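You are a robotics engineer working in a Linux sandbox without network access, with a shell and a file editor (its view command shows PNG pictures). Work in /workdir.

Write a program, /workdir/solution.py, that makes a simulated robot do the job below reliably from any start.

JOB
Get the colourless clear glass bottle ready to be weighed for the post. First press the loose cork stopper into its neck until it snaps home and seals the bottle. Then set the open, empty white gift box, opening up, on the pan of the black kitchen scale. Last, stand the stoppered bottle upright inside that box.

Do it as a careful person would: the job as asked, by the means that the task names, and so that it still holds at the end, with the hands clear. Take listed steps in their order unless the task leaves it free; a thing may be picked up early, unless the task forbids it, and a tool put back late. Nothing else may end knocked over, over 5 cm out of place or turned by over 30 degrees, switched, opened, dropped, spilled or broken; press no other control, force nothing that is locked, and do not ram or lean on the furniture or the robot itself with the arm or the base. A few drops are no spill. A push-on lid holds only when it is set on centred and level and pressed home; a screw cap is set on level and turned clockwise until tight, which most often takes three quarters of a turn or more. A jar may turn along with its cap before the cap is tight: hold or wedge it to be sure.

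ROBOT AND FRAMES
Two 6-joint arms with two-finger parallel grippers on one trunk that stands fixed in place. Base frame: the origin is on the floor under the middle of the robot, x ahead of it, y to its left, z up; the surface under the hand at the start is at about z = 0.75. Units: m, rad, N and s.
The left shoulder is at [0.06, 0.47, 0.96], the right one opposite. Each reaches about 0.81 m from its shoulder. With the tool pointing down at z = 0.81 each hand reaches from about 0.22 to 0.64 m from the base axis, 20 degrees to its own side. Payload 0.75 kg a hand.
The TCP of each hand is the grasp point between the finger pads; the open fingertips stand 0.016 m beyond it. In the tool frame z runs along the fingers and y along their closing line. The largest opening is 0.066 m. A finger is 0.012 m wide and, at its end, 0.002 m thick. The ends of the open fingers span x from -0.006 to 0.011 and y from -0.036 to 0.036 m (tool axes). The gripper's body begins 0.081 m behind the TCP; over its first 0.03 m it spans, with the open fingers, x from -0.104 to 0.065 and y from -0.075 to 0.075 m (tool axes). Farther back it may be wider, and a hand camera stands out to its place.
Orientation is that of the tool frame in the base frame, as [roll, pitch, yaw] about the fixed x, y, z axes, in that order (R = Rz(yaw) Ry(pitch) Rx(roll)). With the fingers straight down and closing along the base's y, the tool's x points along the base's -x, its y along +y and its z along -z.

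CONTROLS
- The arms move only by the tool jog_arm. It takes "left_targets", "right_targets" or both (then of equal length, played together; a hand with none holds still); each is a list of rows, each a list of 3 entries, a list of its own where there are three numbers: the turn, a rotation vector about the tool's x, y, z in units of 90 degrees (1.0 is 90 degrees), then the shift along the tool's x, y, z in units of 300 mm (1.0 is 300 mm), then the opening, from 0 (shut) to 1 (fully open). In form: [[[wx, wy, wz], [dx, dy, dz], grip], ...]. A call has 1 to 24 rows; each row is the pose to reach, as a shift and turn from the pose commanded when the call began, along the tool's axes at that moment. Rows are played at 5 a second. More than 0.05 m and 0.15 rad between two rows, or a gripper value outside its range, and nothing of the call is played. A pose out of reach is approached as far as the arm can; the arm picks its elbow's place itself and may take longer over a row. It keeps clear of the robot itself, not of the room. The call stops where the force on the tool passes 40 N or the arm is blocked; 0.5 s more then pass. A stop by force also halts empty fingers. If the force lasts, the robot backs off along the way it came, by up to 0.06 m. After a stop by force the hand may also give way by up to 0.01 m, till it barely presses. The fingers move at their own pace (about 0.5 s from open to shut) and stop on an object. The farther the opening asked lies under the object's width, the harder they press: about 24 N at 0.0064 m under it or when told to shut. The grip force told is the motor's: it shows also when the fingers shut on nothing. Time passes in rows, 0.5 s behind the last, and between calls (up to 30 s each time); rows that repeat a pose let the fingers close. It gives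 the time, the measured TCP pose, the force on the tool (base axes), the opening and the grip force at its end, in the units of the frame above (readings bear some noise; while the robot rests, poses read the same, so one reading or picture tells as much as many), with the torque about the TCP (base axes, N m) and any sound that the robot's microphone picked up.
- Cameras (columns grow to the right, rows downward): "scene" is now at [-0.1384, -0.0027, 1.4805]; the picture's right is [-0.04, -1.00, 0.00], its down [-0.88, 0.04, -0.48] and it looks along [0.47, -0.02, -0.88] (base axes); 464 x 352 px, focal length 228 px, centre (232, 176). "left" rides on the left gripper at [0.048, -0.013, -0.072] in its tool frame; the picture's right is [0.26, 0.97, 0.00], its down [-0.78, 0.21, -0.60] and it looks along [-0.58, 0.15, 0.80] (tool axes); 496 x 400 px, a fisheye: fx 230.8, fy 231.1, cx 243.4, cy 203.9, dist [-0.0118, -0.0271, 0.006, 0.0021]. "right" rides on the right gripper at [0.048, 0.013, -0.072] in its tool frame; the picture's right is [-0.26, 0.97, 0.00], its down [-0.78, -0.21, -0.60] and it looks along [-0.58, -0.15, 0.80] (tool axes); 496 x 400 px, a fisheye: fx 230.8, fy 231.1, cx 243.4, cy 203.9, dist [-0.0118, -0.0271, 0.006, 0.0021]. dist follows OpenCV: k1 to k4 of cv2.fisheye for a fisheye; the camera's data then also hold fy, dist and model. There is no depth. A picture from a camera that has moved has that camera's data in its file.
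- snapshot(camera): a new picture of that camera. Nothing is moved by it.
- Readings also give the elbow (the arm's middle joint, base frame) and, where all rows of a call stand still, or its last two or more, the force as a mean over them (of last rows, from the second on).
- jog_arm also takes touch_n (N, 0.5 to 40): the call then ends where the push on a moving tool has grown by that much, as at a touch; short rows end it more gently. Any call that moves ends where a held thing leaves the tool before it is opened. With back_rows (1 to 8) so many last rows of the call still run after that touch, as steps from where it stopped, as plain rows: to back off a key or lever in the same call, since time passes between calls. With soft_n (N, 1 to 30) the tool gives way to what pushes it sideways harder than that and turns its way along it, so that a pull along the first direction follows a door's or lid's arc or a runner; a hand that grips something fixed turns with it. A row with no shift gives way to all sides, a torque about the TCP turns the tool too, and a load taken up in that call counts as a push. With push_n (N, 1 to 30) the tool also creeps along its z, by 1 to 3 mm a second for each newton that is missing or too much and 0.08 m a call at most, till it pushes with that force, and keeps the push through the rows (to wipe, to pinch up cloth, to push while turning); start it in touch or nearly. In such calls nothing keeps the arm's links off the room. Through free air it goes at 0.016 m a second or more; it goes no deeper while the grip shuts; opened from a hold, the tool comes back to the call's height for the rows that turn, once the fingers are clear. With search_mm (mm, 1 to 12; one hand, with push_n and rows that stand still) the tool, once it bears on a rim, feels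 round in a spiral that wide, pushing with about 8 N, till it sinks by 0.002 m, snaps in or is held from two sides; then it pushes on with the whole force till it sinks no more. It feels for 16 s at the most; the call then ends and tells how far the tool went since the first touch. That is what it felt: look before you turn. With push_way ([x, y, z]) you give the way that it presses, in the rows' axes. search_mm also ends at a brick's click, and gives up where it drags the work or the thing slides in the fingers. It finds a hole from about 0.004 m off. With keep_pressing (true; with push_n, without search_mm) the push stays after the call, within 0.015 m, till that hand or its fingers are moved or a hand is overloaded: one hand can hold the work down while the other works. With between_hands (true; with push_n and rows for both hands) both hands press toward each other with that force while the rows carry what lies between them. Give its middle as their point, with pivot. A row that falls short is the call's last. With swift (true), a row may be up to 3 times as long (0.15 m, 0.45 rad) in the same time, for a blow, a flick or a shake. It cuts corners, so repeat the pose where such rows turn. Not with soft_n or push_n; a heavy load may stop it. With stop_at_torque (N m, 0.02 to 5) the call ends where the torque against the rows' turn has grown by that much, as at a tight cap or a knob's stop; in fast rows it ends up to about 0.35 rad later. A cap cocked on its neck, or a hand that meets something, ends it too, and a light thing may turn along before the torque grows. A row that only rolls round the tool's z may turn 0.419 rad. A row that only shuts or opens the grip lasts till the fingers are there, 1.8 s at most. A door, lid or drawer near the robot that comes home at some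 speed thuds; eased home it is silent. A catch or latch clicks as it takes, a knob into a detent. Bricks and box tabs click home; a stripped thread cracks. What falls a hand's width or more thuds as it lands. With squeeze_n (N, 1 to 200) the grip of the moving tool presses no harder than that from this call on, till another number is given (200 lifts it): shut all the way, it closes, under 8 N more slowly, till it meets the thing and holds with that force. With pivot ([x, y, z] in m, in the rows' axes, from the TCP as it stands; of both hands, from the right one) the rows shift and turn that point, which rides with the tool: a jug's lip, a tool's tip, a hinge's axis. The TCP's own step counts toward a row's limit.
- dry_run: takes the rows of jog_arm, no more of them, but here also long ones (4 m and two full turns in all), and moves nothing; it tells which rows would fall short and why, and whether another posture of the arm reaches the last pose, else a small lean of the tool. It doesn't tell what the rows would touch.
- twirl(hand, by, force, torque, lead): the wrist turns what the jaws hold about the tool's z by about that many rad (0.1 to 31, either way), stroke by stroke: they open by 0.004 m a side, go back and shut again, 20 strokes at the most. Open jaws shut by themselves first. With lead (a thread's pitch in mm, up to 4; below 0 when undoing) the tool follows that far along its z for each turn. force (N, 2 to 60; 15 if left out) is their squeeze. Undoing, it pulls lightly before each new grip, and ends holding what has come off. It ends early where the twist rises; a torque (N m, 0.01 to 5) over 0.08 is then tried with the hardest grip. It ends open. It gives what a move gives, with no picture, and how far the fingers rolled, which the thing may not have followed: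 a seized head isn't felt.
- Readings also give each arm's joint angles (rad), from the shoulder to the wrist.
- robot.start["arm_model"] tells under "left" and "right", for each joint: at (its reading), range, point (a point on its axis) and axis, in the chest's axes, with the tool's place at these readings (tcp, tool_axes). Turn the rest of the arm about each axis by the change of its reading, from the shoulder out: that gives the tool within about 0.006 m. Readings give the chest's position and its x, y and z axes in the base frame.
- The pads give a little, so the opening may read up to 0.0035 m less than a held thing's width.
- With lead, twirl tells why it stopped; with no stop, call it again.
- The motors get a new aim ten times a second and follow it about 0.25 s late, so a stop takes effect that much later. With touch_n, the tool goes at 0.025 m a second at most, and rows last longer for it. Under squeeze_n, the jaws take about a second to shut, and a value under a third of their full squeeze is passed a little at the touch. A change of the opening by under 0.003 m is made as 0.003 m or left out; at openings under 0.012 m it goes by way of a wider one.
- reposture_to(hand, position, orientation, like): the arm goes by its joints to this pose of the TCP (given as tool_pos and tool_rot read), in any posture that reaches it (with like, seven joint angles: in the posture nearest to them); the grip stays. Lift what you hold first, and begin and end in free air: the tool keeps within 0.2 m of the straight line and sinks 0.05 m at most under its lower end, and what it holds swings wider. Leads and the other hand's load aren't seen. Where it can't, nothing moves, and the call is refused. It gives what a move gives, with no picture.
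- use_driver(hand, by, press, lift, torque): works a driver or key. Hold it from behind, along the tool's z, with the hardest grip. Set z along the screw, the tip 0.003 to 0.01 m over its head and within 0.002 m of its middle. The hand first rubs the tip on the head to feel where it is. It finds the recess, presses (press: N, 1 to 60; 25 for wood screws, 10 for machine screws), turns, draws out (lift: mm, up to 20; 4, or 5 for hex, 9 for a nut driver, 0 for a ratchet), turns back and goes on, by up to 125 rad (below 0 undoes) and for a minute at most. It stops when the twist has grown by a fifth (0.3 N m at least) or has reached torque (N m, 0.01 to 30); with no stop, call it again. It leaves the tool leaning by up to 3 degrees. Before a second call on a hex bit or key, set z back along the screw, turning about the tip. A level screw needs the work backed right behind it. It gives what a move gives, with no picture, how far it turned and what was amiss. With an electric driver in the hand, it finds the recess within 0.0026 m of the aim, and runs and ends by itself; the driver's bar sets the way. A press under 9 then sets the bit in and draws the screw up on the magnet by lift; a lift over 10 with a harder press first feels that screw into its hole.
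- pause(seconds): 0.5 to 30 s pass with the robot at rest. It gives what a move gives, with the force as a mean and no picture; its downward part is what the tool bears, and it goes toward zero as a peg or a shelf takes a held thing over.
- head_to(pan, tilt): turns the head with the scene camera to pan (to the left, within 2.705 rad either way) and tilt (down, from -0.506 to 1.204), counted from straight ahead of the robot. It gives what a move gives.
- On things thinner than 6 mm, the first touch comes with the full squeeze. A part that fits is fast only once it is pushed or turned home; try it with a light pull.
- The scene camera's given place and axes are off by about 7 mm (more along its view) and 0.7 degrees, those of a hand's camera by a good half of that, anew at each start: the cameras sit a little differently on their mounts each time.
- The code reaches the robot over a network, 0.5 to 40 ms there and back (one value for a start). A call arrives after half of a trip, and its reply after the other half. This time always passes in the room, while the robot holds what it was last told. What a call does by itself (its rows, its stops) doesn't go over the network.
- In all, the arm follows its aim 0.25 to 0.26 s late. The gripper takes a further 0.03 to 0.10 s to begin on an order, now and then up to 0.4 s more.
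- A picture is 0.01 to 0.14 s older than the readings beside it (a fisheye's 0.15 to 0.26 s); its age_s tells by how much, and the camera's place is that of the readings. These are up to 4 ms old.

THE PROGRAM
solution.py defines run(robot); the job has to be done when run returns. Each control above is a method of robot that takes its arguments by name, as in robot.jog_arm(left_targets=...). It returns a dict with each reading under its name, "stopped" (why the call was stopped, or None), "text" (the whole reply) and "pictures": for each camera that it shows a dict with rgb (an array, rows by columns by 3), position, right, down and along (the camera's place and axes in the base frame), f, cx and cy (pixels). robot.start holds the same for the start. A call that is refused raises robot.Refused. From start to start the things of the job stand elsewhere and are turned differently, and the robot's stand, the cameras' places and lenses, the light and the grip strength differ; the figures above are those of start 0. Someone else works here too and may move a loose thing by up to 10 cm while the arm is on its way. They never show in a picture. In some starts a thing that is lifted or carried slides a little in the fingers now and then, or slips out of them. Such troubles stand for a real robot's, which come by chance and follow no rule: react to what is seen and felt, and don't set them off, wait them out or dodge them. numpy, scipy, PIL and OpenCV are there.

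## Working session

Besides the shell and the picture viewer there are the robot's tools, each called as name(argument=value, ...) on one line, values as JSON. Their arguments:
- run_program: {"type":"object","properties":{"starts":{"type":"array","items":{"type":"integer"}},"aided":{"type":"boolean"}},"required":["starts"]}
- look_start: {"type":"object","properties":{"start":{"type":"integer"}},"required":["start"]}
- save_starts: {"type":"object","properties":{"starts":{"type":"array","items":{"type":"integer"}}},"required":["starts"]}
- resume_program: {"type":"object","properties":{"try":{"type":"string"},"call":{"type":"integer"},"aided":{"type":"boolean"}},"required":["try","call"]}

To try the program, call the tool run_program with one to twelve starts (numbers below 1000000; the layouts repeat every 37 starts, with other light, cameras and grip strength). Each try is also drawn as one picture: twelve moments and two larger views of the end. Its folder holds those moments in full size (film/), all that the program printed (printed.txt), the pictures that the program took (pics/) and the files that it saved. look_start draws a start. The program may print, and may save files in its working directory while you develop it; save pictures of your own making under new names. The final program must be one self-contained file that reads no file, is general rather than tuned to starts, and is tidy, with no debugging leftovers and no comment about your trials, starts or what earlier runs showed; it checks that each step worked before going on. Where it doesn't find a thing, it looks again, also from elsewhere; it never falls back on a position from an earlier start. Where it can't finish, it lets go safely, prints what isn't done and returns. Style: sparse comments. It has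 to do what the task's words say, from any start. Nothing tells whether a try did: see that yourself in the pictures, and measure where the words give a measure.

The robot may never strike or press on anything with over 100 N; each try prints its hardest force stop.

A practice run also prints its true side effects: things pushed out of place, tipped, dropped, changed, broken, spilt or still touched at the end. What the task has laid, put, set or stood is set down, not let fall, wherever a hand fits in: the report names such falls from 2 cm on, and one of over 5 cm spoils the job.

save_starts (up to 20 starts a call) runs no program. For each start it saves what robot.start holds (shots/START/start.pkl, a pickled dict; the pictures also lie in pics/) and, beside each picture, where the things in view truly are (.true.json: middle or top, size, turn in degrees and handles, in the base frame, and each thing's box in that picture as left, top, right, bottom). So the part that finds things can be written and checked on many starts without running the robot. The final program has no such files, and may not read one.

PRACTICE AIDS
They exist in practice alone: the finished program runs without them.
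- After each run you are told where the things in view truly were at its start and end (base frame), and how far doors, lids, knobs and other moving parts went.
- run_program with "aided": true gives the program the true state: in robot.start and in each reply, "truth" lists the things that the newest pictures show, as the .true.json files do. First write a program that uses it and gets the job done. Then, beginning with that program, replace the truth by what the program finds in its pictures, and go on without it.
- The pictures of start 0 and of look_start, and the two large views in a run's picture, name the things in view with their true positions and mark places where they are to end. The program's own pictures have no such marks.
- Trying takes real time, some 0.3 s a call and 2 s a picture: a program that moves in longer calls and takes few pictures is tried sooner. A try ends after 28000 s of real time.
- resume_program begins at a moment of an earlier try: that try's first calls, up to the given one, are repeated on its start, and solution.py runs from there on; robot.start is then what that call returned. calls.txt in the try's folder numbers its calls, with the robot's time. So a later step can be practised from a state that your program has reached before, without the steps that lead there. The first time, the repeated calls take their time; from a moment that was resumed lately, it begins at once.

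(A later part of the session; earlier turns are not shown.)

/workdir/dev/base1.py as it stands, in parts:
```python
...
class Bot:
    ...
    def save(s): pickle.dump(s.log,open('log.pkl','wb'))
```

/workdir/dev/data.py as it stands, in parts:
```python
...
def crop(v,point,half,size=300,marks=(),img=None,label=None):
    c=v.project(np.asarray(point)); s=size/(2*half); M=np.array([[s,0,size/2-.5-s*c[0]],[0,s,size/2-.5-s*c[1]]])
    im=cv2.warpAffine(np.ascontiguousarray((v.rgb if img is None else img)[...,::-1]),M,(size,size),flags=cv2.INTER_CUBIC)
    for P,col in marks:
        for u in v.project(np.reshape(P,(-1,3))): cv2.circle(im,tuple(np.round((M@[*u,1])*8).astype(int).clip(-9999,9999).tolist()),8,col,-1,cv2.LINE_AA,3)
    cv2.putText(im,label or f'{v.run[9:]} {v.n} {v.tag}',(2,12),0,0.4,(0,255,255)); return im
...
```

```bash
cd /workdir && cat src/40_motion.py; cat dev/build.sh
```

```text
# Clearance. An arm is a set of balls; an obstacle is a post (x, y, radius, top).

def arm_balls(hand, pose, q, opening=FULL_OPENING):
    balls = [[0.048, -0.013 * SIDE[hand], -0.078, 0.02], [-0.075, 0, -0.105, 0.036], [-0.045, 0, -0.135, 0.03],
             [0, 0, -0.105, 0.04], [0, 0, -0.15, 0.04], [0, 0, -0.2, 0.06]]
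    for side in (-1, 1):
        balls.append([0, 0.048 * side, -0.105, 0.04])
        balls += [[0.002, side * (opening / 2 + out), z, radius] for out, z, radius in
                  ((0, 0.008, 0.008), (0.003, -0.015, 0.012), (0.01, -0.04, 0.018), (0.018, -0.065, 0.024))]
    balls = np.array(balls)
    forearm = np.linspace(backed(pose, HAND_LENGTH)[..., :3, 3], elbow_of(hand, q), 7, axis=-2)
    return np.concatenate([transform(pose, balls[:, :3]), forearm], -2), np.r_[balls[:, 3], np.full(7, 0.052)]


def outside(aside, above):
    return np.where((aside > 0) & (above > 0), np.hypot(aside, above), np.maximum(aside, above))


def clearance(hand, pose, posts, opening=FULL_OPENING, other_arm=None, slack=0.0):
    """Least distance of the arm from the obstacles; -1 where it cannot take the pose."""
    q = inverse(hand, pose)
    centres, radii = arm_balls(hand, pose, q, opening)
    room = outside(centres[..., 0] - STAND_FRONT, centres[..., 2] - STAND_TOP)
    for x, y, radius, top in posts:
        room = np.minimum(room, outside(length(centres[..., :2] - [x, y]) - radius, centres[..., 2] - top))
    for centre, radius in zip(*other_arm or ()):
        room = np.minimum(room, length(centres - centre) - radius - 0.01)
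    possible = ((q > JOINT_MIN - 2 * slack) & (q < JOINT_MAX + slack)).all(-1)
    return np.where(possible & (centres[..., 2] - radii > TABLE).all(-1), (room - radii).min(-1), -1.0)


class Rig:
    """The robot, moved and read in the calibrated frame."""

    def __init__(self, robot):
        self.robot, self.reading = robot, robot.head_to(pan=0.0, tilt=0.95)
        self.calibration = Calibration()
        self.commanded = {hand: self.read_pose(hand) for hand in HANDS}
        self.opening = dict.fromkeys(HANDS, FULL_OPENING)
        self.sag = dict.fromkeys(HANDS, 0.0)
        self.free = {}
        self.heard = ""
        self.resting = False

    def call(self, control, **arguments):
        try:
            reply = getattr(self.robot, control)(**arguments)
        except self.robot.Refused as refusal:
            raise Trouble(f"{control} was refused ({refusal})") from refusal
        self.heard += "".join(line for line in reply["text"].splitlines() if "heard" in line)
        return reply

    def act(self, control, **arguments):
        """A call with readings; a hand that is stopped in it is commanded to where it stands."""
        self.reading, self.resting = self.call(control, **arguments), control == "pause"
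        for hand in HANDS:
            if f"{hand} hand" in (self.reading["stopped"] or ""):
                self.commanded[hand] = self.read_pose(hand)

    def read_pose(self, hand):
        rotation = Rotation.from_euler("xyz", self.reading[f"{hand}_tool_rot"]).as_matrix()
        return make_pose(rotation, self.reading[f"{hand}_tool_pos"])

    def joints(self, hand):
        return np.delete(self.reading[f"{hand}_joint angles"], 2) * np.where([1, 0, 0, 1, 0, 1], -SIDE[hand], 1)

    def tool(self, hand):
        return self.calibration.correction(hand, self.joints(hand)) @ self.read_pose(hand)

    def width(self, hand):
        return self.reading[f"{hand}_gripper_width"]

    def balls(self, hand):
        return arm_balls(hand, self.tool(hand), self.joints(hand), self.width(hand))

    def look(self, camera):
        if not self.resting:
            self.act("pause", seconds=0.5)
        picture = self.call("snapshot", camera=camera)["pictures"][camera]
        view = View(camera, picture, self.read_pose(camera) if camera in HANDS else None)
        view.pose = self.calibration.camera_pose(view)
        for hand in HANDS:
            if hand == camera and self.opening[hand] == FULL_OPENING:
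                view.free *= self.free.get(hand, 1)
            else:
                view.hide(*(part[hand == camera:] for part in self.balls(hand)))
        return view

    def play(self, hand, poses, hold=0, **options):
        """Command these poses, given as the motors read them, one a row."""
        poses = poses + poses[-1:] * hold
        for first in range(0, len(poses), 24):
            part = poses[first:first + 24]
            steps = np.linalg.inv(self.commanded[hand]) @ np.array(part)
            rows = [[(turn_vector(step[:3, :3]) / (np.pi / 2)).tolist(), (step[:3, 3] / 0.3).tolist(),
                     self.opening[hand] / FULL_OPENING] for step in steps]
            self.act("jog_arm", **{f"{hand}_targets": rows}, **options)
            self.commanded[hand] = part[-1]
            if self.reading["stopped"] or "out of reach" in self.reading["text"]:
                reason = self.reading["stopped"] or f"a pose was out of the {hand} arm's reach"
                self.anchor(hand)
                raise Trouble(reason.split(";")[0])

    def anchor(self, hand):
        """Command the pose that is read, so that the commanded pose, from which rows count, is known again."""
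        self.commanded[hand] = self.read_pose(hand)
        self.act("reposture_to", hand=hand, position=self.reading[f"{hand}_tool_pos"],
                 orientation=self.reading[f"{hand}_tool_rot"], like=self.reading[f"{hand}_joint angles"])

    def grip(self, hand, opening, squeeze=200):
        self.opening[hand] = opening
        self.play(hand, [self.commanded[hand]], hold=2, squeeze_n=squeeze)

    def relax(self, hand):
        self.play(hand, straight(self.commanded[hand], self.read_pose(hand), 0.01))

    def drive(self, hand, stops):
        """Command these joint angles in turn."""
        stops = [inverse(hand, self.commanded[hand]), *stops]
        self.play(hand, [pose for a, b in zip(stops, stops[1:]) for pose in by_joints(hand, a, b)])

    def shoulder_leads(self, hand, q):
        """How far the shoulder's command has to run ahead, for its friction and sag, to go down and to go up."""
        lever = extension(hand, forward(hand, q))
        return np.array([0.006, 0.011 - 0.07 * lever]) - self.sag[hand] * lever

    def steer(self, hand, path):
        """Take the arm through these joint angles."""
        now, stops = inverse(hand, self.read_pose(hand)), []
        lead = inverse(hand, self.commanded[hand]) - now
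        for before, q in zip([now, *path], path):
            lead = lead * np.exp(-np.abs(q - before) / 0.1)
            down, up = self.shoulder_leads(hand, q)
            lead[1] = max(lead[1], down) if q[1] > before[1] else min(lead[1], up)
            stops.append(q + lead)
        self.drive(hand, stops)

    def glide(self, hand, pose):
        path = straight(self.read_pose(hand), self.calibration.as_read(hand, pose), 0.012)
        self.steer(hand, inverse(hand, np.array(path)))

    def bears_down(self, hand):
        return (self.read_pose(hand) - self.commanded[hand])[2, 3] > 0.018

    def reach(self, hand, pose, within=0.003):
        for _ in range(5):
            self.glide(hand, pose)
            if gap(self.tool(hand), pose)[0] < within or self.bears_down(hand):
                break
        if gap(self.tool(hand), pose)[0] > 0.015:
            raise Trouble(f"the {hand} hand did not get to its place")

    def bend(self, hand, *changes):
        """Change the command of the three big joints."""
        self.drive(hand, inverse(hand, self.commanded[hand]) + np.pad(changes, ((0, 0), (0, 3))))

    def steady(self, hand):
        """Take the shoulder's command back into the middle of its play, so that the arm does not creep on."""
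        now, commanded = inverse(hand, np.array([self.read_pose(hand), self.commanded[hand]]))
        self.bend(hand, [0, now[1] + self.shoulder_leads(hand, now).mean() - commanded[1], 0])

    def levers(self, hand, point):
        """How a point of the tool moves with each of the three big joints."""
        places = transform(forward(hand, self.joints(hand) + 1e-4 * np.eye(4, 6, -1)), point)[:, 0]
        return (places[1:] - places[0]).T / 1e-4

    def lower(self, hand, drop):
        """Move by the shoulder alone, so that friction keeps the other joints where they are."""
        self.steer(hand, [nodded(hand, self.read_pose(hand), drop)])

    def lift(self, hand, rise):
        goal = self.tool(hand)[2, 3] + rise
        for _ in range(8):
            if self.tool(hand)[2, 3] < goal:
                self.lower(hand, min(self.tool(hand)[2, 3] - goal, -0.005))

    def sink(self, hand, depth):
        """Go down until the hand meets something, by this much at most; tells how far it went."""
        start, gone = self.tool(hand)[2, 3], [0.0] * 3
        while gone[-1] < depth and not self.bears_down(hand) and len(gone) < 20 + depth / 0.001:
            self.lower(hand, np.clip(depth - gone[-1], 0.002, 0.003))
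            gone.append(start - self.tool(hand)[2, 3])
            if gone[-1] > 0.002 and gone[-1] - gone[-3] < 0.001:
                break
        return gone[-1]

    def land(self, hand, pose, rise, beyond):
        """Sink onto a pose from above, and at most this far beyond; gives the height over it at the end."""
        self.reach(hand, forward(hand, nodded(hand, pose, -rise)), within=0.004)
        height = (self.tool(hand) - pose)[2, 3]
        return height - self.sink(hand, height + beyond)

    def miss(self, hand, point, goal):
        """How far beside the goal `lower` would take a point of the tool, and its height over the goal."""
        offset, way = transform(self.tool(hand), point)[0] - goal, self.levers(hand, point)[:, 1]
        return length(offset - way * offset[2] / way[2]), offset[2]

    def settle(self, hand, point, goal, within=0.001):
        """Bring a point of the tool to the goal by small hops, which free the joints from their friction."""
        for count in range(14):
            error = goal - transform(self.tool(hand), point)[0]
            if count and self.miss(hand, point, goal)[0] < within * (1 + count / 14) and abs(error[2]) < 0.0015:
                break
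            if self.bears_down(hand):
                raise Trouble(f"something is under the {hand} hand")
            change = np.linalg.solve(self.levers(hand, point), error * (0.6 if length(error) < 0.003 else 0.9))
            self.bend(hand, change + HOP, change + HOP, change, change)

    def rise(self, hand, posts):
        """Go straight up over everything on the table, tilting the tool outward where the joints need it."""
        pose = self.read_pose(hand)
        across = turn_z(outward(hand, pose))[:, 1]
        leans, path = turn(np.outer(np.arange(0, -0.6, -0.02), across)), []
        needed = np.clip(clearance(hand, pose, posts, self.width(hand), slack=0.2) - 0.002, -0.05, 0.02)
        for _ in np.arange(pose[2, 3], TABLE + BOTTLE_HEIGHT + 0.08, 0.02):
            options = make_pose(leans @ pose[:3, :3], pose[:3, 3] + 0.02 * Z)
            options = options[clearance(hand, options, posts, self.width(hand), slack=0.02) > needed]
            if len(options):
                pose = options[0]
                path.append(inverse(hand, pose))
        self.steer(hand, path)

    def travel(self, hand, pose, posts):
        """Go by the joints, round the obstacles."""
        other_arm = self.balls(OTHER[hand])
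        ends = start, goal = np.array([self.joints(hand), inverse(hand, self.calibration.as_read(hand, pose))])
        slack = 0.15 + np.abs(start - np.clip(start, JOINT_MIN, JOINT_MAX))

        def room(q):
            tool = self.calibration.correction(hand, q) @ forward(hand, q)
            return np.minimum(clearance(hand, tool, posts, self.width(hand), other_arm, slack),
                              tool[..., 2, 3] - TABLE - 0.06)

        def clear(a, b):
            path = np.linspace(a, b, 3 + int(np.abs((b - a) * [3, 3, 3, 1, 1, 1]).max() / 0.1))[1:]
            away = gap(forward(hand, path)[:, None], forward(hand, ends))[0]
            return (room(path) > np.minimum(0.04, (at_ends - 0.004 + 0.15 * away).min(1))).all()

        at_ends = np.maximum(room(ends), [-0.05, 0.005])
        rng = np.random.default_rng(0)
        vias = start + rng.random((4000, 1)) * (goal - start) + rng.normal(0, 0.7, (4000, 6)) * rng.random((4000, 1))
        vias = np.clip(vias, JOINT_MIN, JOINT_MAX)
        vias = vias[room(vias) > 0.02]
        for via in vias[np.argsort(length((vias[:, None] - ends) * [2, 2, 2, 1, 1, 0.5]).sum(1))]:
            if clear(start, via) and clear(via, goal):
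                path = by_joints(hand, start, via, 0.85) + by_joints(hand, via, goal, 0.85)
                return self.steer(hand, inverse(hand, np.array(path)))
        raise Trouble(f"there is no clear way for the {hand} arm")

    def park(self, hand, posts):
        if max(gap(self.tool(hand), survey_pose(hand, SURVEY[-1]))) > 0.05:
            self.travel(hand, survey_pose(hand, SURVEY[-1]), posts)

    def survey(self, swing):
        """Pictures of the table from all round, with the hands swung aside by so many degrees."""
        views = []
        for hand in HANDS:
            for stop in SURVEY:
                self.travel(hand, survey_pose(hand, stop, swing), ANYTHING)
                views.append(self.look(hand))
        return views + [self.look("scene")]

    def calibrate(self, views):
        free, tips = {}, {}
        for hand in HANDS:
            free[hand], tips[hand] = find_fingers([view for view in views if view.camera == hand])
        for view in views:
            view.free *= free.get(view.camera, 1)
        calibration, agreement = calibrate(views, tips)
        if agreement < 0.5:
            raise Trouble("the cameras' pictures do not agree")
        self.calibration, self.free = calibration, free
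        for view in views:
            view.pose = calibration.camera_pose(view)


def survey_pose(hand, stop, swing=0):
    x, y, z, heading, tilt, roll = stop
    side = SIDE[hand]
    return hand_pose(np.array([x, side * y, z]), *np.radians([side * (heading + swing), tilt, side * roll]))


cd /workdir; if [ "$1" = final ]; then cat src/*.py > solution.py; else cat src/*.py $1 dev/wrap.py > solution.py; fi; python3 -m pyflakes solution.py 2>/dev/null; python3 -c "import solution" && wc -l solution.py
```

```bash
cd /workdir && python3 - <<'E'
from PIL import Image, ImageDraw
ns=['082','094','097','101','104','128','138','141','261','318','322','209']
W=Image.new('RGB',(4*400,3*322))
for i,n in enumerate(ns):
    im=Image.open(f'runs/028_start120/pics/{n}_left.png').convert('RGB').crop((124,100,372,300)).resize((400,322),Image.LANCZOS)
    ImageDraw.Draw(im).text((5,5),n,fill=(255,255,0))
    W.paste(im,((i%4)*400,(i//4)*322))
W.save('/tmp/l120.png')
E
```

```text
(no output)
```

View /tmp/l120.png

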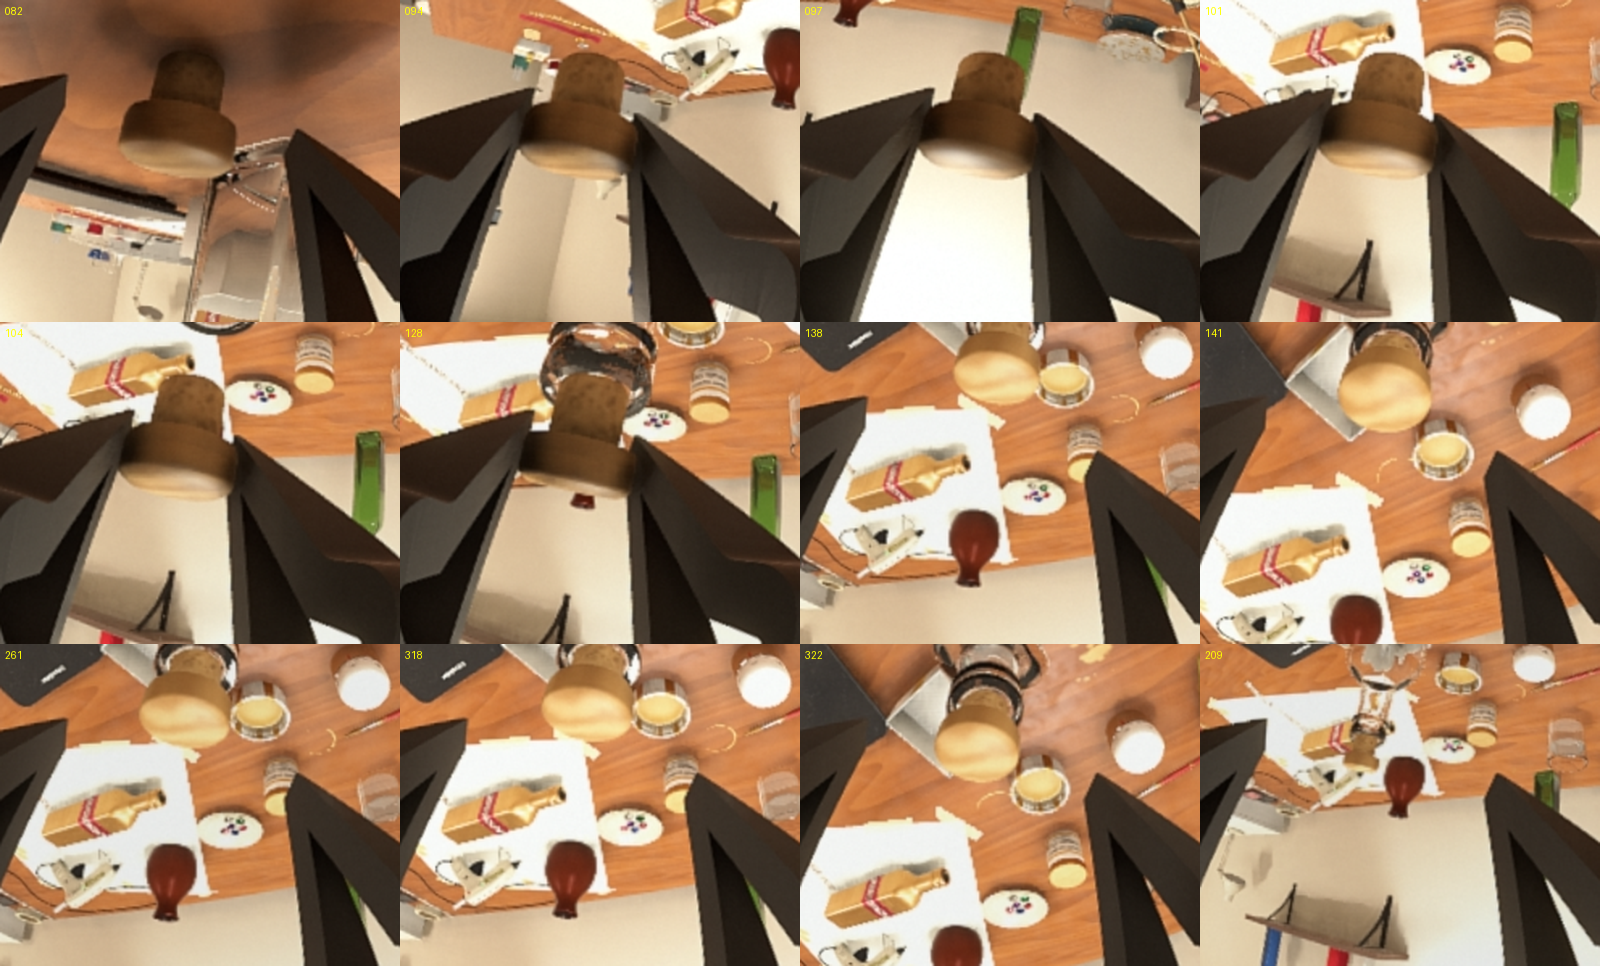

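```bash
cd /workdir && python3 - <<'E'
from PIL import Image, ImageDraw
ns=[('128',(170,60,270,190)),('138',(170,30,270,160)),('141',(165,30,265,160)),('261',(165,30,265,160)),('318',(165,30,265,160)),('322',(160,40,260,170)),('209',(165,80,245,184)),('213',None)]
W=Image.new('RGB',(4*400,2*520))
for i,(n,b) in enumerate(ns):
    im=Image.open(f'runs/028_start120/pics/{n}_left.png').convert('RGB')
    if b: im=im.crop(b)
    im=im.resize((400,520 if b else 322),Image.LANCZOS)
    ImageDraw.Draw(im).text((5,5),n,fill=(255,255,0))
    W.paste(im,((i%4)*400,(i//4)*520))
W.save('/tmp/l120b.png')
E
```

```text
(no output)
```

View /tmp/l120b.png

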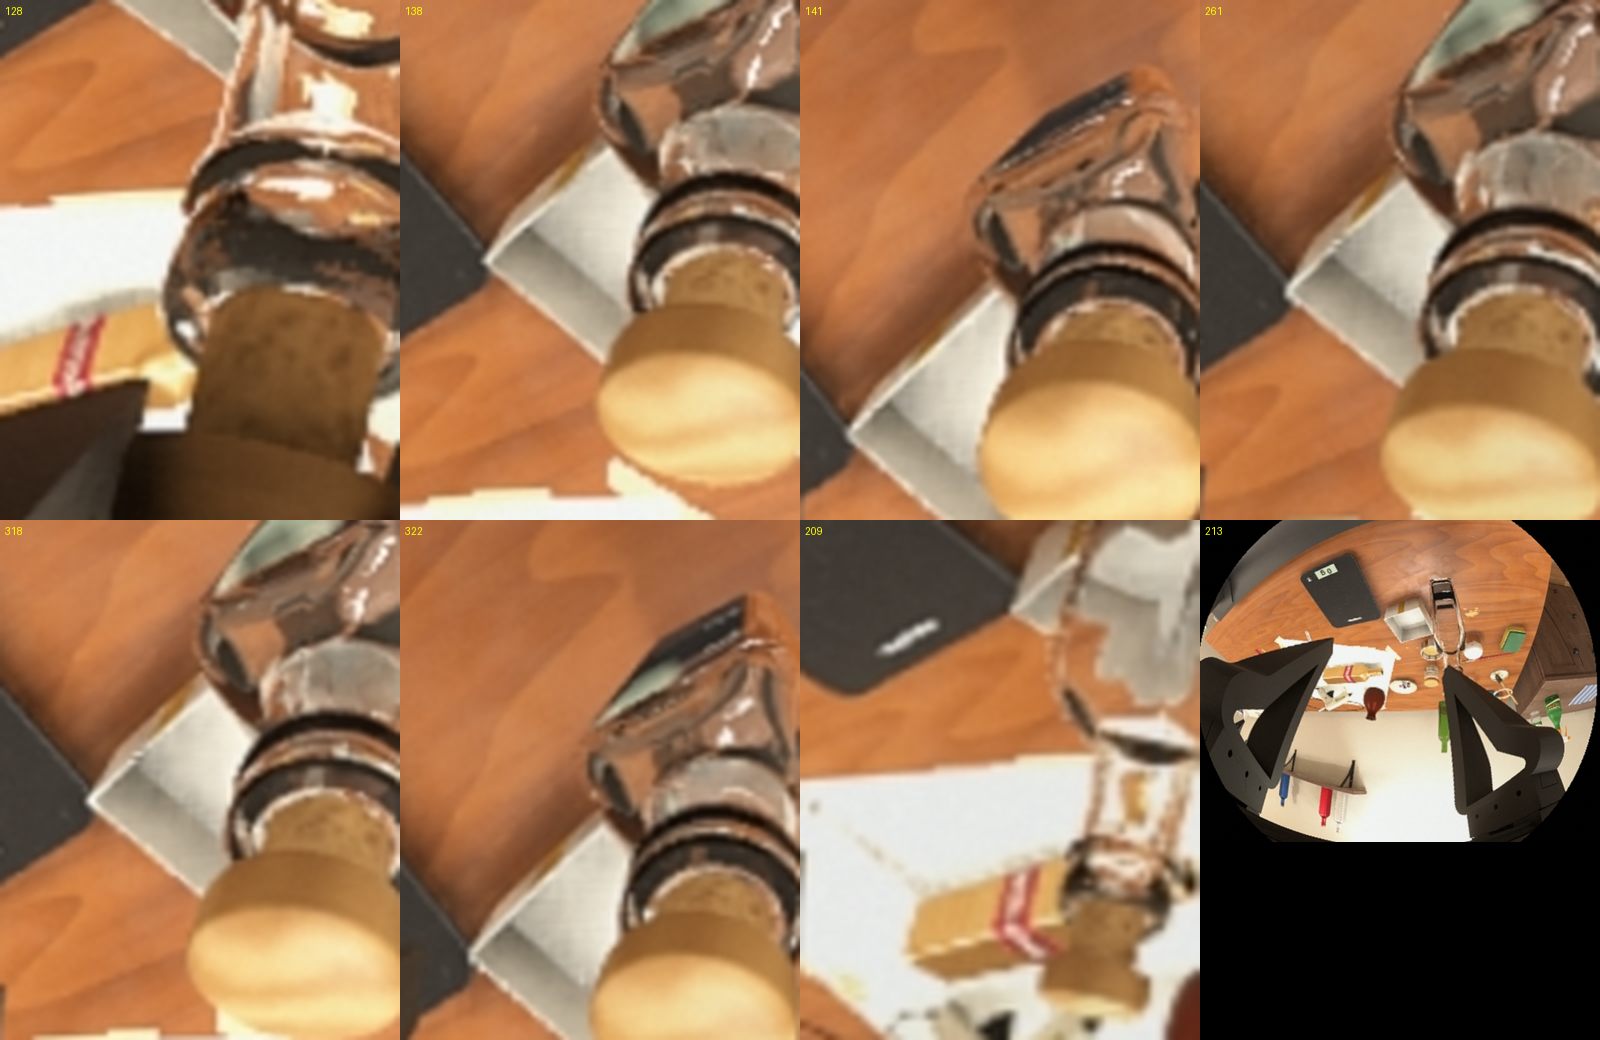

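```bash
cd /workdir && cat dev/wrap.py && cat src/20_views.py && sed -n 1,125p src/30_things.py
```

```text
import pickle, traceback, time, sys
NAMES={'cork':'clear gift bottle stopper','bottle':'clear gift bottle','box':'gift box','scale':'kitchen scale'}
class Proxy:
    def __init__(s,robot):
        s.r=robot; s.start=robot.start; s.Refused=robot.Refused; s.log=[('start',{},robot.start)]; s.f=open('dev.txt','w'); s.T={}; s.note(robot.start)
    def note(s,o):
        for t in o.get('truth',[]): s.T[t['name']+('_top' if 'top' in t else '')]=t
    def say(s,*a): print(f'[{len(s.log)-1}]',*[np.round(x,4).tolist() if isinstance(x,(np.ndarray,float,np.floating)) else x for x in a],file=s.f,flush=True)
    def __getattr__(s,name):
        def f(**k):
            o=getattr(s.r,name)(**k); s.log.append((name,k,o)); s.note(o)
            ex=[l for l in o['text'].split('\n') if not l.startswith(('left_','right_','chest','head ','clock','taken','stops so far')) and 'joints allow' not in l]
            if (ex and name!='pause') or 'heard' in o['text'] or o['stopped']: s.say('>>',ex,o['stopped'])
            return o
        return f
_run=run
def run(robot):
    D=Proxy(robot); G=globals()
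    def after(owner,name,show):
        f=G[name] if owner is None else getattr(owner,name)
        def g(*a,**k):
            r=f(*a,**k); show(r,*a); return r
        if owner is None: G[name]=g
        else: setattr(owner,name,g)
    def before(name):
        f=getattr(Job,name)
        def g(*a,**k):
            D.say('==',name,round(D.log[-1][2].get('clock',0))); return f(*a,**k)
        setattr(Job,name,g)
    def cal(r,*a): pickle.dump(r[0].__dict__,open('cal.pkl','wb')); D.say('calibrated',r[1])
    def fitted(r,outline,pose,views):
        who=sys._getframe(2).f_code.co_name
        if who in('best_fit','rough'): return
        n=outline.__name__[:-8]; t=D.T.get(NAMES.get(n,NAMES['bottle']),{})
        D.say(n,who,''.join(v.camera[0] for v in views),'s=%.2f'%r[1],r[0][:3,3],'d',np.round((r[0]-pose)[:3,3]*1e3,1),'%.0f'%np.degrees(gap(r[0],pose)[1]),t.get('centre',''),t.get('tilt',''))
    after(None,'calibrate',cal); after(None,'fit',fitted)
    for n in 'scale box bottle cork'.split(): after(None,'find_'+n,lambda r,*a,n=n:D.say('found',n,None if r is None else r[:3,3],None if r is None else round(np.degrees(np.arccos(min(1,r[2,2])))),D.T.get(NAMES[n],{}).get('centre','')))
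    for n in 'cork press box relay bottle'.split(): after(None,'plan_'+n,lambda r,*a,n=n:r and sys._getframe(2).f_code.co_name!='plan_relay' and D.say('plan',n,r[0],round(np.degrees(r[1] if n=='press' else np.arccos(min(1,-r[1][2,2]))))))
    def st(n):
        def show(r,rig,h,*a):
            if n!='bend' or sys._getframe(2).f_code.co_name not in('settle','lower'): D.say(n,h[0],rig.tool(h)[:3,3],'ld',np.round((rig.commanded[h]-rig.read_pose(h))[:3,3]*1e3).astype(int),'F',np.round(rig.reading[h+'_contact_force']).astype(int),rig.width(h),'' if r is None else r)
        return show
    for n in 'grip settle sink bend reach'.split(): after(Rig,n,st(n))
    def sc(r,j,v,*a):
        if not r and not a: D.say('>> cork unseen')
        c=j.rig.tool(j.hand)@j.cork_in_hand; t=D.T.get(NAMES['cork']); b=D.T.get(NAMES['bottle'])
        D.say('held',np.round(j.cork_in_hand[:3,3]*1e3,1),np.round(np.degrees(np.arcsin(-j.cork_in_hand[:2,2]))),'tip',np.round((c[:3,3]-j.mouth())*1e3,1),'mid',np.round((c[:3,3]+.0144*c[:3,2]-j.mouth())*1e3,1),*(['true',np.round((np.subtract(t['centre'],b['centre'])-.1384*Z)*1e3),t['tilt']] if t else []))
    after(Job,'sight_cork',sc)
    after(Job,'try_neck',lambda r,*a:D.say('TRY',r))
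    for n in 'look_around withdraw put_back pick_cork insert_cork press_cork move_box move_bottle inspect'.split(): before(n)
    Trouble.__init__=lambda s,*a:D.say('TROUBLE',*a)
    try: _run(D)
    except Exception as e: print("CRASH",repr(e)); D.say('CRASH',traceback.format_exc())
    finally: pickle.dump(D.log,open('log.pkl','wb'))
# Pictures and self-calibration.

class View:
    """One picture with its lens and the pose of its camera."""

    def __init__(self, camera, picture, tool=None):
        self.camera, self.tool, self.rgb = camera, tool, np.asarray(picture["rgb"])
        self.joints = None if tool is None else inverse(camera, tool)
        axes = np.array([picture["right"], picture["down"], picture["along"]], float).T
        self.pose = self.read_pose = make_pose(Rotation.from_matrix(axes).as_matrix(), picture["position"])
        self.focal = np.array([picture["f"], picture.get("fy", picture["f"])])
        self.centre = np.array([picture["cx"], picture["cy"]]) - 0.5
        self.lens = np.r_[picture["dist"][::-1], 1.0] if picture.get("model") == "fisheye" else None
        self.free = np.uint8((length(self.pixels() - self.centre) < 0.485 * self.rgb.shape[1]) | (self.lens is None))

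    def pixels(self):
        return np.dstack(np.indices(self.rgb.shape[:2])[::-1])

    def project(self, points):
        local = (points - self.pose[:3, 3]) @ self.pose[:3, :3]
        if self.lens is None:
            return local[..., :2] / np.maximum(local[..., 2:], 1e-3) * self.focal + self.centre
        angle = np.arctan2(np.hypot(local[..., 0], local[..., 1]), local[..., 2])
        radius = angle * np.polyval(self.lens, angle ** 2)
        return unit(local[..., :2]) * radius[..., None] * self.focal + self.centre

    def bearings(self, pixels):
        flat = (pixels - self.centre) / self.focal
        radius = np.linalg.norm(flat, axis=-1, keepdims=True)
        angle = np.arctan(radius)
        if self.lens is not None:
            for _ in range(8):
                angle = radius / np.polyval(self.lens, angle ** 2)
        return np.concatenate([unit(flat) * np.sin(angle), np.cos(angle)], -1)

    def hide(self, centres, radii):
        rays = self.bearings(self.pixels()) @ self.pose[:3, :3].T
        towards = centres - self.pose[:3, 3]
        self.free = self.free * (rays @ towards.T < np.sqrt(np.abs(length(towards) ** 2 - radii ** 2))).all(2)

    def sees(self, points):
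        return sample(cv2.erode(self.free, np.ones((5, 5), np.uint8)), self.project(points)) > 0

    def gradients(self):
        """Colour gradients, scaled by the contrast round about."""
        colour = cv2.GaussianBlur(cv2.cvtColor(self.rgb.astype(np.float32) / 255, cv2.COLOR_RGB2Lab), None, 0.7)
        down, right = np.gradient(colour * np.float32([1, 1.6, 1.2]), axis=(0, 1))
        contrast = np.sqrt(cv2.GaussianBlur((down ** 2 + right ** 2).sum(2), None, 3) + 6)[..., None]
        return right / contrast, down / contrast

    def edges(self, pixels, normals):
        """How clearly the picture has an edge with these normals at these pixels."""
        right, down = (sample(gradient, pixels, cv2.INTER_CUBIC) for gradient in self.gradients)
        x, y = normals[..., :1], normals[..., 1:]
        return length(right * x + down * y) - length(right * y - down * x)


def sample(image, pixels, method=cv2.INTER_LINEAR):
    values = cv2.remap(image, np.float32(pixels).reshape(len(pixels), -1, 2), None, method)
    return values.reshape(pixels.shape[:-1] + image.shape[2:])


class Calibration:
    """Zero offsets of the joints, and mounting errors of the arms and the cameras."""

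    SPREAD = np.array(2 * [[0.015, 0.01, 0.012, 0.04, 0.03, 0.04]]
                      + 2 * [[0.004, 0.004, 0.001, 0.004, 0.004, 0.004]]
                      + 2 * [[0.005, 0.005, 0.005, 0.003, 0.003, 0.004]]
                      + [[0.008, 0.008, 0.008, 0.005, 0.005, 0.007]])

    def __init__(self, values=np.zeros(42)):
        values = values.reshape(7, 6) * self.SPREAD
        errors = [make_pose(turn(row[:3]), row[3:]) for row in values[2:]]
        self.offsets = dict(zip(HANDS, values))
        self.bases = {hand: shifted(error, SHOULDER[hand] - error[:3, :3] @ SHOULDER[hand])
                      for hand, error in zip(HANDS, errors)}
        self.mounts = dict(zip(HANDS + ("scene",), errors[2:]))

    def correction(self, hand, q):
        true, read = forward(hand, np.array([q + self.offsets[hand], q]))
        return self.bases[hand] @ true @ np.linalg.inv(read)

    def camera_pose(self, view):
        pose = view.read_pose @ self.mounts[view.camera]
        return pose if view.camera == "scene" else self.correction(view.camera, view.joints) @ pose

    def as_read(self, hand, pose):
        return forward(hand, inverse(hand, np.linalg.inv(self.bases[hand]) @ pose) - self.offsets[hand])


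def find_fingers(views):
    """What stays dark in all pictures of a hand camera: the mask of the rest, and the fingertips' bearings."""
    red = np.sort([view.rgb[..., 0] for view in views], axis=0)[-2].astype(np.float32)
    limit = 0.5 * (np.percentile(red[150:300, 60:440], 20) + np.median(red[40:120, 150:350]))
    free = cv2.morphologyEx((red > limit).astype(np.uint8), cv2.MORPH_OPEN, np.ones((11, 11), np.uint8))
    tips = []
    for tip, expected in zip(FINGERTIPS, views[0].project(transform(views[0].tool, FINGERTIPS))):
        corner = np.round(expected).astype(int) - 30
        patch = cv2.resize(red[corner[1]:, corner[0]:][:60, :60], None, fx=4, fy=4, interpolation=cv2.INTER_CUBIC)
        _, labels, stats, _ = cv2.connectedComponentsWithStats((patch < limit).astype(np.uint8))
        pixels = np.argwhere(labels == 1 + stats[1:, cv2.CC_STAT_AREA].argmax())[:, ::-1]
        end = pixels[np.argmin(pixels @ [0.4 * np.sign(tip[1]), 1])]
        tips.append(views[0].bearings(corner + (end + 0.5) / 4 - 0.5))
    return free, np.array(tips)


def features(view):
    grey = cv2.resize(cv2.cvtColor(view.rgb, cv2.COLOR_RGB2GRAY), None, fx=2, fy=2, interpolation=cv2.INTER_CUBIC)
    mask = cv2.resize(cv2.erode(view.free, np.ones((9, 9), np.uint8)), None, fx=2, fy=2)
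    points, descriptors = cv2.SIFT_create(2000, contrastThreshold=0.015).detectAndCompute(grey, mask)
    fine = np.array([point.size < 20 for point in points])
    pixels = np.array([point.pt for point in points]) / 2 - 0.375
    return view.bearings(pixels[fine]), np.sqrt(descriptors / descriptors.sum(1, keepdims=True))[fine]


def match_features(views):
    """For each match the two views' numbers and the two bearings."""
    found = [features(view) for view in views]
    pairs, bearings = [], []
    for i, j in itertools.combinations(range(len(views)), 2):
        likeness = found[i][1] @ found[j][1].T
        rows, partner = np.arange(len(likeness)), likeness.argmax(1)
        best = likeness[rows, partner]
        mutual = likeness.max(0)[partner] <= best
        likeness[rows, partner] = 0
        good = mutual & (1 - best < 0.55 * (1 - likeness.max(1)))
        pairs += [(i, j)] * good.sum()
        bearings.append(np.stack([found[i][0][good], found[j][0][partner[good]]], 1))
    return np.array(pairs), np.concatenate(bearings)


def calibrate(views, tips):
    """Fit the calibration so that matched rays meet, the table is level and the fingertips are where seen."""
    pairs, bearings = match_features(views)
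    on_tool = {view.camera: np.linalg.inv(view.tool) @ view.read_pose for view in views if view.camera in HANDS}

    def meeting(calibration, chosen):
        poses = np.array([calibration.camera_pose(view) for view in views])[pairs[chosen]]
        a, b = np.einsum("nkij,nkj->kni", poses[:, :, :3, :3], bearings[chosen])
        base = poses[:, 1, :3, 3] - poses[:, 0, :3, 3]
        normal, across_a, across_b = np.cross(a, b), np.cross(base, a), np.cross(base, b)
        miss = (base * normal).sum(1) / np.sqrt((across_a ** 2 + across_b ** 2).sum(1) + 1e-12)
        parallax = np.linalg.norm(normal, axis=1) + 1e-9
        depth = (across_b * normal).sum(1) / parallax ** 2
        return miss, poses[:, 0, 2, 3] + depth * a[:, 2] - TABLE, parallax, depth

    def residuals(values, chosen, on_table, noise):
        calibration = Calibration(values)
        miss, height, parallax, depth = meeting(calibration, chosen)
        fingers = [unit(transform(np.linalg.inv(on_tool[hand] @ calibration.mounts[hand]), FINGERTIPS)) - tips[hand]
                   for hand in HANDS]
        errors = np.r_[miss, 0.3 * (height * parallax / depth)[on_table]] / noise
        return np.r_[0.3 * np.sign(errors) * np.sqrt(np.log1p(errors ** 2)), np.ravel(fingers) / 0.002, values]

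    values = np.zeros(42)
    for noise in (0.03, 0.008, 0.003, 0.002, 0.002):
        miss, height, parallax, depth = meeting(Calibration(values), slice(None))
        chosen = (np.abs(miss) < 4 * noise) & (depth > 0.1)
        level = np.inf
        if noise < 0.003:
            levels = np.arange(-0.008, 0.008, 0.0005)
            level = max(levels, key=lambda z: np.sum(chosen & (parallax > 0.25) & (np.abs(height - z) < 0.001)))
        on_table = ((np.abs(height - level) < 0.0015) & (parallax > 0.25))[chosen]
        values = least_squares(residuals, values, args=(chosen, on_table, noise), max_nfev=8).x
    return Calibration(values), chosen.mean()


# Outlines. Each gives, for an eye in the thing's frame, points on the edges that it sees and their directions.

def line(a, b, count):
    return np.stack([np.linspace(a, b, 2 * count + 1)[1::2], np.tile(unit(np.subtract(b, a)), (count, 1))])


def arc(eye, radius, height, side, count, span=1.5, rounding=0.0):
    """The near (1) or far (-1) side of a level circle; rounded, it bulges up (above 0) or down (below 0)."""
    radial = turn_z(np.arctan2(eye[1], eye[0]) + np.linspace(-span, span, count))[:, :, 0] * side
    points, along = (radius - abs(rounding)) * radial + (height - rounding) * Z, np.cross(Z, radial)
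    out = unit(np.cross(along, points - eye))
    out *= np.sign((out * (radial + np.sign(rounding) * Z)).sum(1))[:, None]
    return np.stack([points + abs(rounding) * out, along])


def flanks(eye, radius, low, high, count):
    spread = np.arccos(min(1.0, radius / length(eye[:2])))
    ends = radius * turn_z(np.arctan2(eye[1], eye[0]) + np.array([-spread, spread]))[:, :, 0]
    return np.hstack([line(end + low * Z, end + high * Z, count) for end in ends])


def block_outline(eye, size, low, high):
    parts = []
    for axis, side in itertools.product((0, 1), (-1, 1)):
        middle, half = side * np.eye(3)[axis] * size[axis] / 2, np.eye(3)[1 - axis] * size[1 - axis] * 0.42
        for height in (low, high) if side * eye[axis] > size[axis] / 2 else (high,):
            parts.append(line(middle - half + height * Z, middle + half + height * Z, 10))
    return np.hstack(parts)


def upright_edges(eye, width, rounding, low, high, count):
    corners = (width / 2 - rounding) * combinations((-1, 1), (-1, 1), (0,)).T
    across = unit(np.cross(Z, corners - eye))
    order = np.argsort(across @ eye)
    ends = [corners[i] + side * rounding * across[i] for i, side in ((order[0], -1), (order[-1], 1))]
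    return np.hstack([line(end + low * Z, end + high * Z, count) for end in ends])


def scale_outline(eye):
    return block_outline(eye, SCALE_SIZE, 0.002, SCALE_HEIGHT)


def box_outline(eye):
    return np.hstack([block_outline(eye, [BOX_WIDTH] * 2, 0, BOX_HEIGHT),
                      upright_edges(eye, BOX_WIDTH, 0, 0, BOX_HEIGHT, 5)])


def bottle_outline(eye):
    return np.hstack([upright_edges(eye, BOTTLE_WIDTH, 0.005, 0.005, 0.18, 24), flanks(eye, 0.0135, 0.225, 0.257, 6),
                      arc(eye, 0.0151, BOTTLE_HEIGHT - 0.001, -1, 8), arc(eye, 0.016, BOTTLE_HEIGHT - 0.0164, 1, 6)])


def collar_outline(eye):
    return np.hstack([arc(eye, 0.015, BOTTLE_HEIGHT - 0.0125, 1, 16), arc(eye, 0.016, BOTTLE_HEIGHT - 0.0164, 1, 16)])


def neck_outline(eye):
    rings = [(0.0112, 0.0003, 1), (0.0156, 0.0012, 1), (0.0105, 0.0004, -1), (0.0151, 0.0009, -1), (0.011, 0.0095, -1)]
    return np.hstack([collar_outline(eye)] + [arc(eye, r, BOTTLE_HEIGHT - below, side, 16) for r, below, side in rings])


def head_outline(eye, under, lower_side=1):
    top = under + CORK_HEAD
    return np.hstack([arc(eye, HEAD_RADIUS, top, -np.sign(eye[2] - top), 24, rounding=0.002),
                      arc(eye, HEAD_RADIUS, under, lower_side, 24, rounding=-0.0014),
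                      flanks(eye, HEAD_RADIUS, under + 0.002, top - 0.002, 5)])


def cork_outline(eye):
    under = CORK_HEIGHT - CORK_HEAD
    shank = np.hstack([arc(eye, SHANK_RADIUS, 0, np.sign(eye[2]), 20, rounding=-0.002),
                       flanks(eye, SHANK_RADIUS, 0.002, under, 10)])
    rays = eye - shank[0]
    at_head = shank[0] + rays * (under - shank[0, :, 2:]) / rays[:, 2:]
    seen = (length(at_head[:, :2]) > HEAD_RADIUS) | (eye[2] < under)
    return np.hstack([head_outline(eye, under, np.sign(eye[2] - under)), shank[:, seen]])


def corked_outline(eye):
    return np.hstack([head_outline(eye, BOTTLE_HEIGHT), arc(eye, 0.016, BOTTLE_HEIGHT - 0.0164, 1, 10)])


def boxed_outline(eye):
    return np.hstack([upright_edges(eye, BOTTLE_WIDTH, 0.005, 0.07, 0.18, 20), flanks(eye, 0.0135, 0.225, 0.257, 6),
                      corked_outline(eye)[:, ::3]])


def fallen_outline(eye):
    return np.hstack([boxed_outline(eye), upright_edges(eye, BOTTLE_WIDTH, 0.005, 0.005, 0.07, 10),
                      block_outline(eye, [BOTTLE_WIDTH] * 2, 0, 0)[:, ::2]])


def fit(outline, pose, views, shift=0.003, rise=0.002, yaw=0.0, lean=0.0, masked=True):
    """Move an outline, which may be off by about so much, onto the pictures' edges: its pose and its score."""
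    spread = np.r_[np.ones(2) * lean, yaw, shift, shift, rise]

    def moved(amounts):
        return pose @ make_pose(turn(amounts[..., :3] * spread[:3]), amounts[..., 3:] * spread[3:])

    rng, offsets, gone = np.random.default_rng(0), np.arange(-120, 121) / 4, np.zeros(6)
    for reach, blur in ((1.0, 1.5), (0.4, 0.6), (0.15, 0.1)):
        tables, levers = [], []
        for view in views:
            points, along = outline((np.linalg.inv(pose) @ view.pose)[:3, 3])
            pixels = view.project(transform(moved(1e-3 * np.eye(7, 6, -1)), points))
            normals = unit(view.project(transform(pose, points + 1e-4 * along)) - pixels[0])[:, ::-1] * [1, -1]
            seen = view.sees(transform(pose, points)) | (not masked)
            tables.append(view.edges(pixels[0][:, None] + offsets[:, None] * normals[:, None], normals[:, None])[seen])
            levers.append((4e3 * (pixels[1:] - pixels[0]) * normals).sum(2).T[seen])
        tables, levers = np.concatenate(tables), np.concatenate(levers)
        if len(tables) < 15:
            return pose, np.nan
        tables = cv2.GaussianBlur(tables, (41, 1), 4 * blur)
        mean, covariance = np.zeros(6), np.eye(6) * reach ** 2
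        for count in (2000, 600, 400, 400, 400):
            trials = rng.multivariate_normal(mean, covariance, count)
            columns = np.clip(trials @ levers.T + 120.5, 0, 240).astype(int)
            scores = tables[np.arange(len(tables)), columns].mean(1) - 0.005 * ((gone + trials) ** 2).sum(1)
            best = trials[np.argsort(-scores)[:24]]
            mean, covariance = best[:8].mean(0), 1.5 * np.cov(best.T)
        pose, gone = moved(mean), gone + mean
    return pose, scores.max()


# Finding things: likely places in a plan view that all pictures vote on, each tried with the thing's outline.
```

```bash
cd /workdir && sed -n 1,60p src/10_geometry.py; ls dev; ls runs | cut -c1-3 | uniq -c | tr '\n' ' '; d=$(ls -d runs/026_* | head -1); ls $d; cat $d/printed.txt | cut -c1-200 | head -60; cat runs/028_start120/pics/128_left.json
```

```text
"""Cork the clear bottle, set the gift box on the scale and stand the bottle in the box."""
import contextlib
import functools
import itertools

import cv2
import numpy as np
from scipy.optimize import least_squares
from scipy.spatial.transform import Rotation

TABLE = 0.75
HANDS = ("left", "right")
OTHER = {"left": "right", "right": "left"}
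SIDE = {"left": 1, "right": -1}
SHOULDER = {hand: np.array([0.06, 0.47 * SIDE[hand], 0.96]) for hand in HANDS}
UPPER_ARM, FOREARM, HAND_LENGTH, ELBOW_KINK = 0.3058, 0.3, 0.2, 0.196
JOINT_MIN = np.array([-2.9, -1.7, 0.76, -2.8, 0.2, -2.8])
JOINT_MAX = np.array([2.9, 1.1, 3.0, 2.8, 2.08, 2.8])
FULL_OPENING = 0.066
PAD_MIDDLE, CORK_GRIP_DEPTH = np.array([0.0025, 0.0, 0.0]), -0.006
FINGERTIPS = np.array([[0.0085, -0.0337, 0.016], [0.0085, 0.0337, 0.016]])
STAND_FRONT, STAND_TOP = 0.17, 0.85
HOP = np.array([0.014, -0.045, -0.02])  # rad; frees the three big joints from their friction
CREEP = np.array([-0.0013, -0.0005, 0])  # m, outward and sideways; how far the tool runs on after a hop
BOTTLE_SAG = 0.018  # rad at the shoulder for each metre of lever
ORIGIN, Z = np.zeros(3), np.array([0.0, 0.0, 1.0])

BOTTLE_WIDTH, BOTTLE_HEIGHT, SHOULDER_HEIGHT, NECK_GRIP_HEIGHT, BOTTLE_LIFT = 0.058, 0.277, 0.21, 0.247, 0.12
BOX_WIDTH, BOX_HEIGHT, BOX_WALL, PINCH_OPENING, BOX_LIFT = 0.101, 0.052, 0.0035, 0.026, 0.045
CORK_HEIGHT, CORK_HEAD, HEAD_RADIUS, SHANK_RADIUS = 0.0288, 0.0111, 0.015, 0.0093
HEAD_MIDDLE = (CORK_HEIGHT - CORK_HEAD / 2) * Z
SCALE_SIZE, SCALE_HEIGHT, PAN_OFFSET = np.array([0.22, 0.17]), 0.018, 0.018
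ANYTHING = [(0.4, 0.0, 0.6, TABLE + BOTTLE_HEIGHT + 0.02)]

FOUND, CELL = 0.4, 0.002
GRID = np.stack(np.meshgrid(np.arange(0.14, 0.76, CELL), np.arange(-0.42, 0.48, CELL), indexing="ij"), -1)

# x, y, z, heading, tilt and roll of the left hand, mirrored for the right; the last is the parking pose.
SURVEY = [(0.27, 0.28, 1.14, -50, 38, 0), (0.22, 0.10, 1.14, -30, 25, 0), (0.31, 0.17, 1.14, 5, 8, 0),
          (0.42, 0.06, 1.17, -60, 45, 130), (0.43, 0.17, 1.13, -25, 14, 0), (0.43, 0.23, 1.13, -105, 18, 0),
          (0.40, 0.36, 1.13, -75, 28, 0)]


class Trouble(Exception):
    """A step did not work out."""


# Geometry. A pose is a 4x4 matrix in the base frame; most functions also take stacks of them.

def turn(vector):
    return Rotation.from_rotvec(vector).as_matrix()


def turn_vector(matrix):
    return Rotation.from_matrix(matrix).as_rotvec()


def turn_z(angle):
    matrix = np.zeros(np.shape(angle) + (3, 3))
    matrix[..., 0, 0] = matrix[..., 1, 1] = np.cos(angle)
base0.py
base1.py
bg.py
build.sh
data.py
dips.py
dr.py
e1.py
e2.py
e3.py
e4.py
e5.py
ed.py
fb.pkl
fb.py
fb2.py
fc.py
geo.py
hb.py
hb2.py
hook_back.py
hook_drop.py
hook_topple.py
ins.py
jl.py
kin.py
kin2.py
land.py
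land2.py
lead.npy
lead.py
map.pkl
map2.pkl
mc.py
mc2.py
mc3.py
mc4.py
mont.py
pc.pkl
pc.py
pc2.py
pv.pkl
sd.pkl
sd.py
seat.py
sfm.py
sfm1.pkl
sfm2.py
sfm3.pkl
sfm3.py
sfm4.py
shape_cork.py
shape_neck.py
slides.py
stiff.py
sum.py
sv.py
t1.py
t2.py
t3.py
tau.py
tau2.py
tcal.py
tcheck.py
th.py
th2.py
tips.py
tplan.py
tr.py
trise.py
tt.py
unused.py
wd.py
wrap.py
      1 003       3 004       3 005       2 006       1 007       4 008       1 009       6 010       1 011       8 012       4 013       4 014       2 015       3 016      12 017       1 018      10 019       4 020       1 021      12 022      12 023      12 024      10 025       4 026      12 027      12 028 cal.pkl
calls.txt
dev.txt
film
film.png
log.pkl
pics
printed.txt
solution.py
Looking again: HOOK cork.
Looking again: HOOK box.
Looking again: HOOK bottle.
Done: the corked bottle stands in the box on the scale.
{"position": [0.3281, 0.1818, 1.0824], "right": [0.5578, 0.8121, -0.1717], "down": [0.3139, -0.0149, 0.9493], "along": [0.7684, -0.5834, -0.2633], "f": 230.8, "cx": 243.4, "cy": 203.9, "fy": 231.1, "dist": [-0.0118, -0.0271, 0.006, 0.0021], "model": "fisheye", "age_s": 0.218}
```

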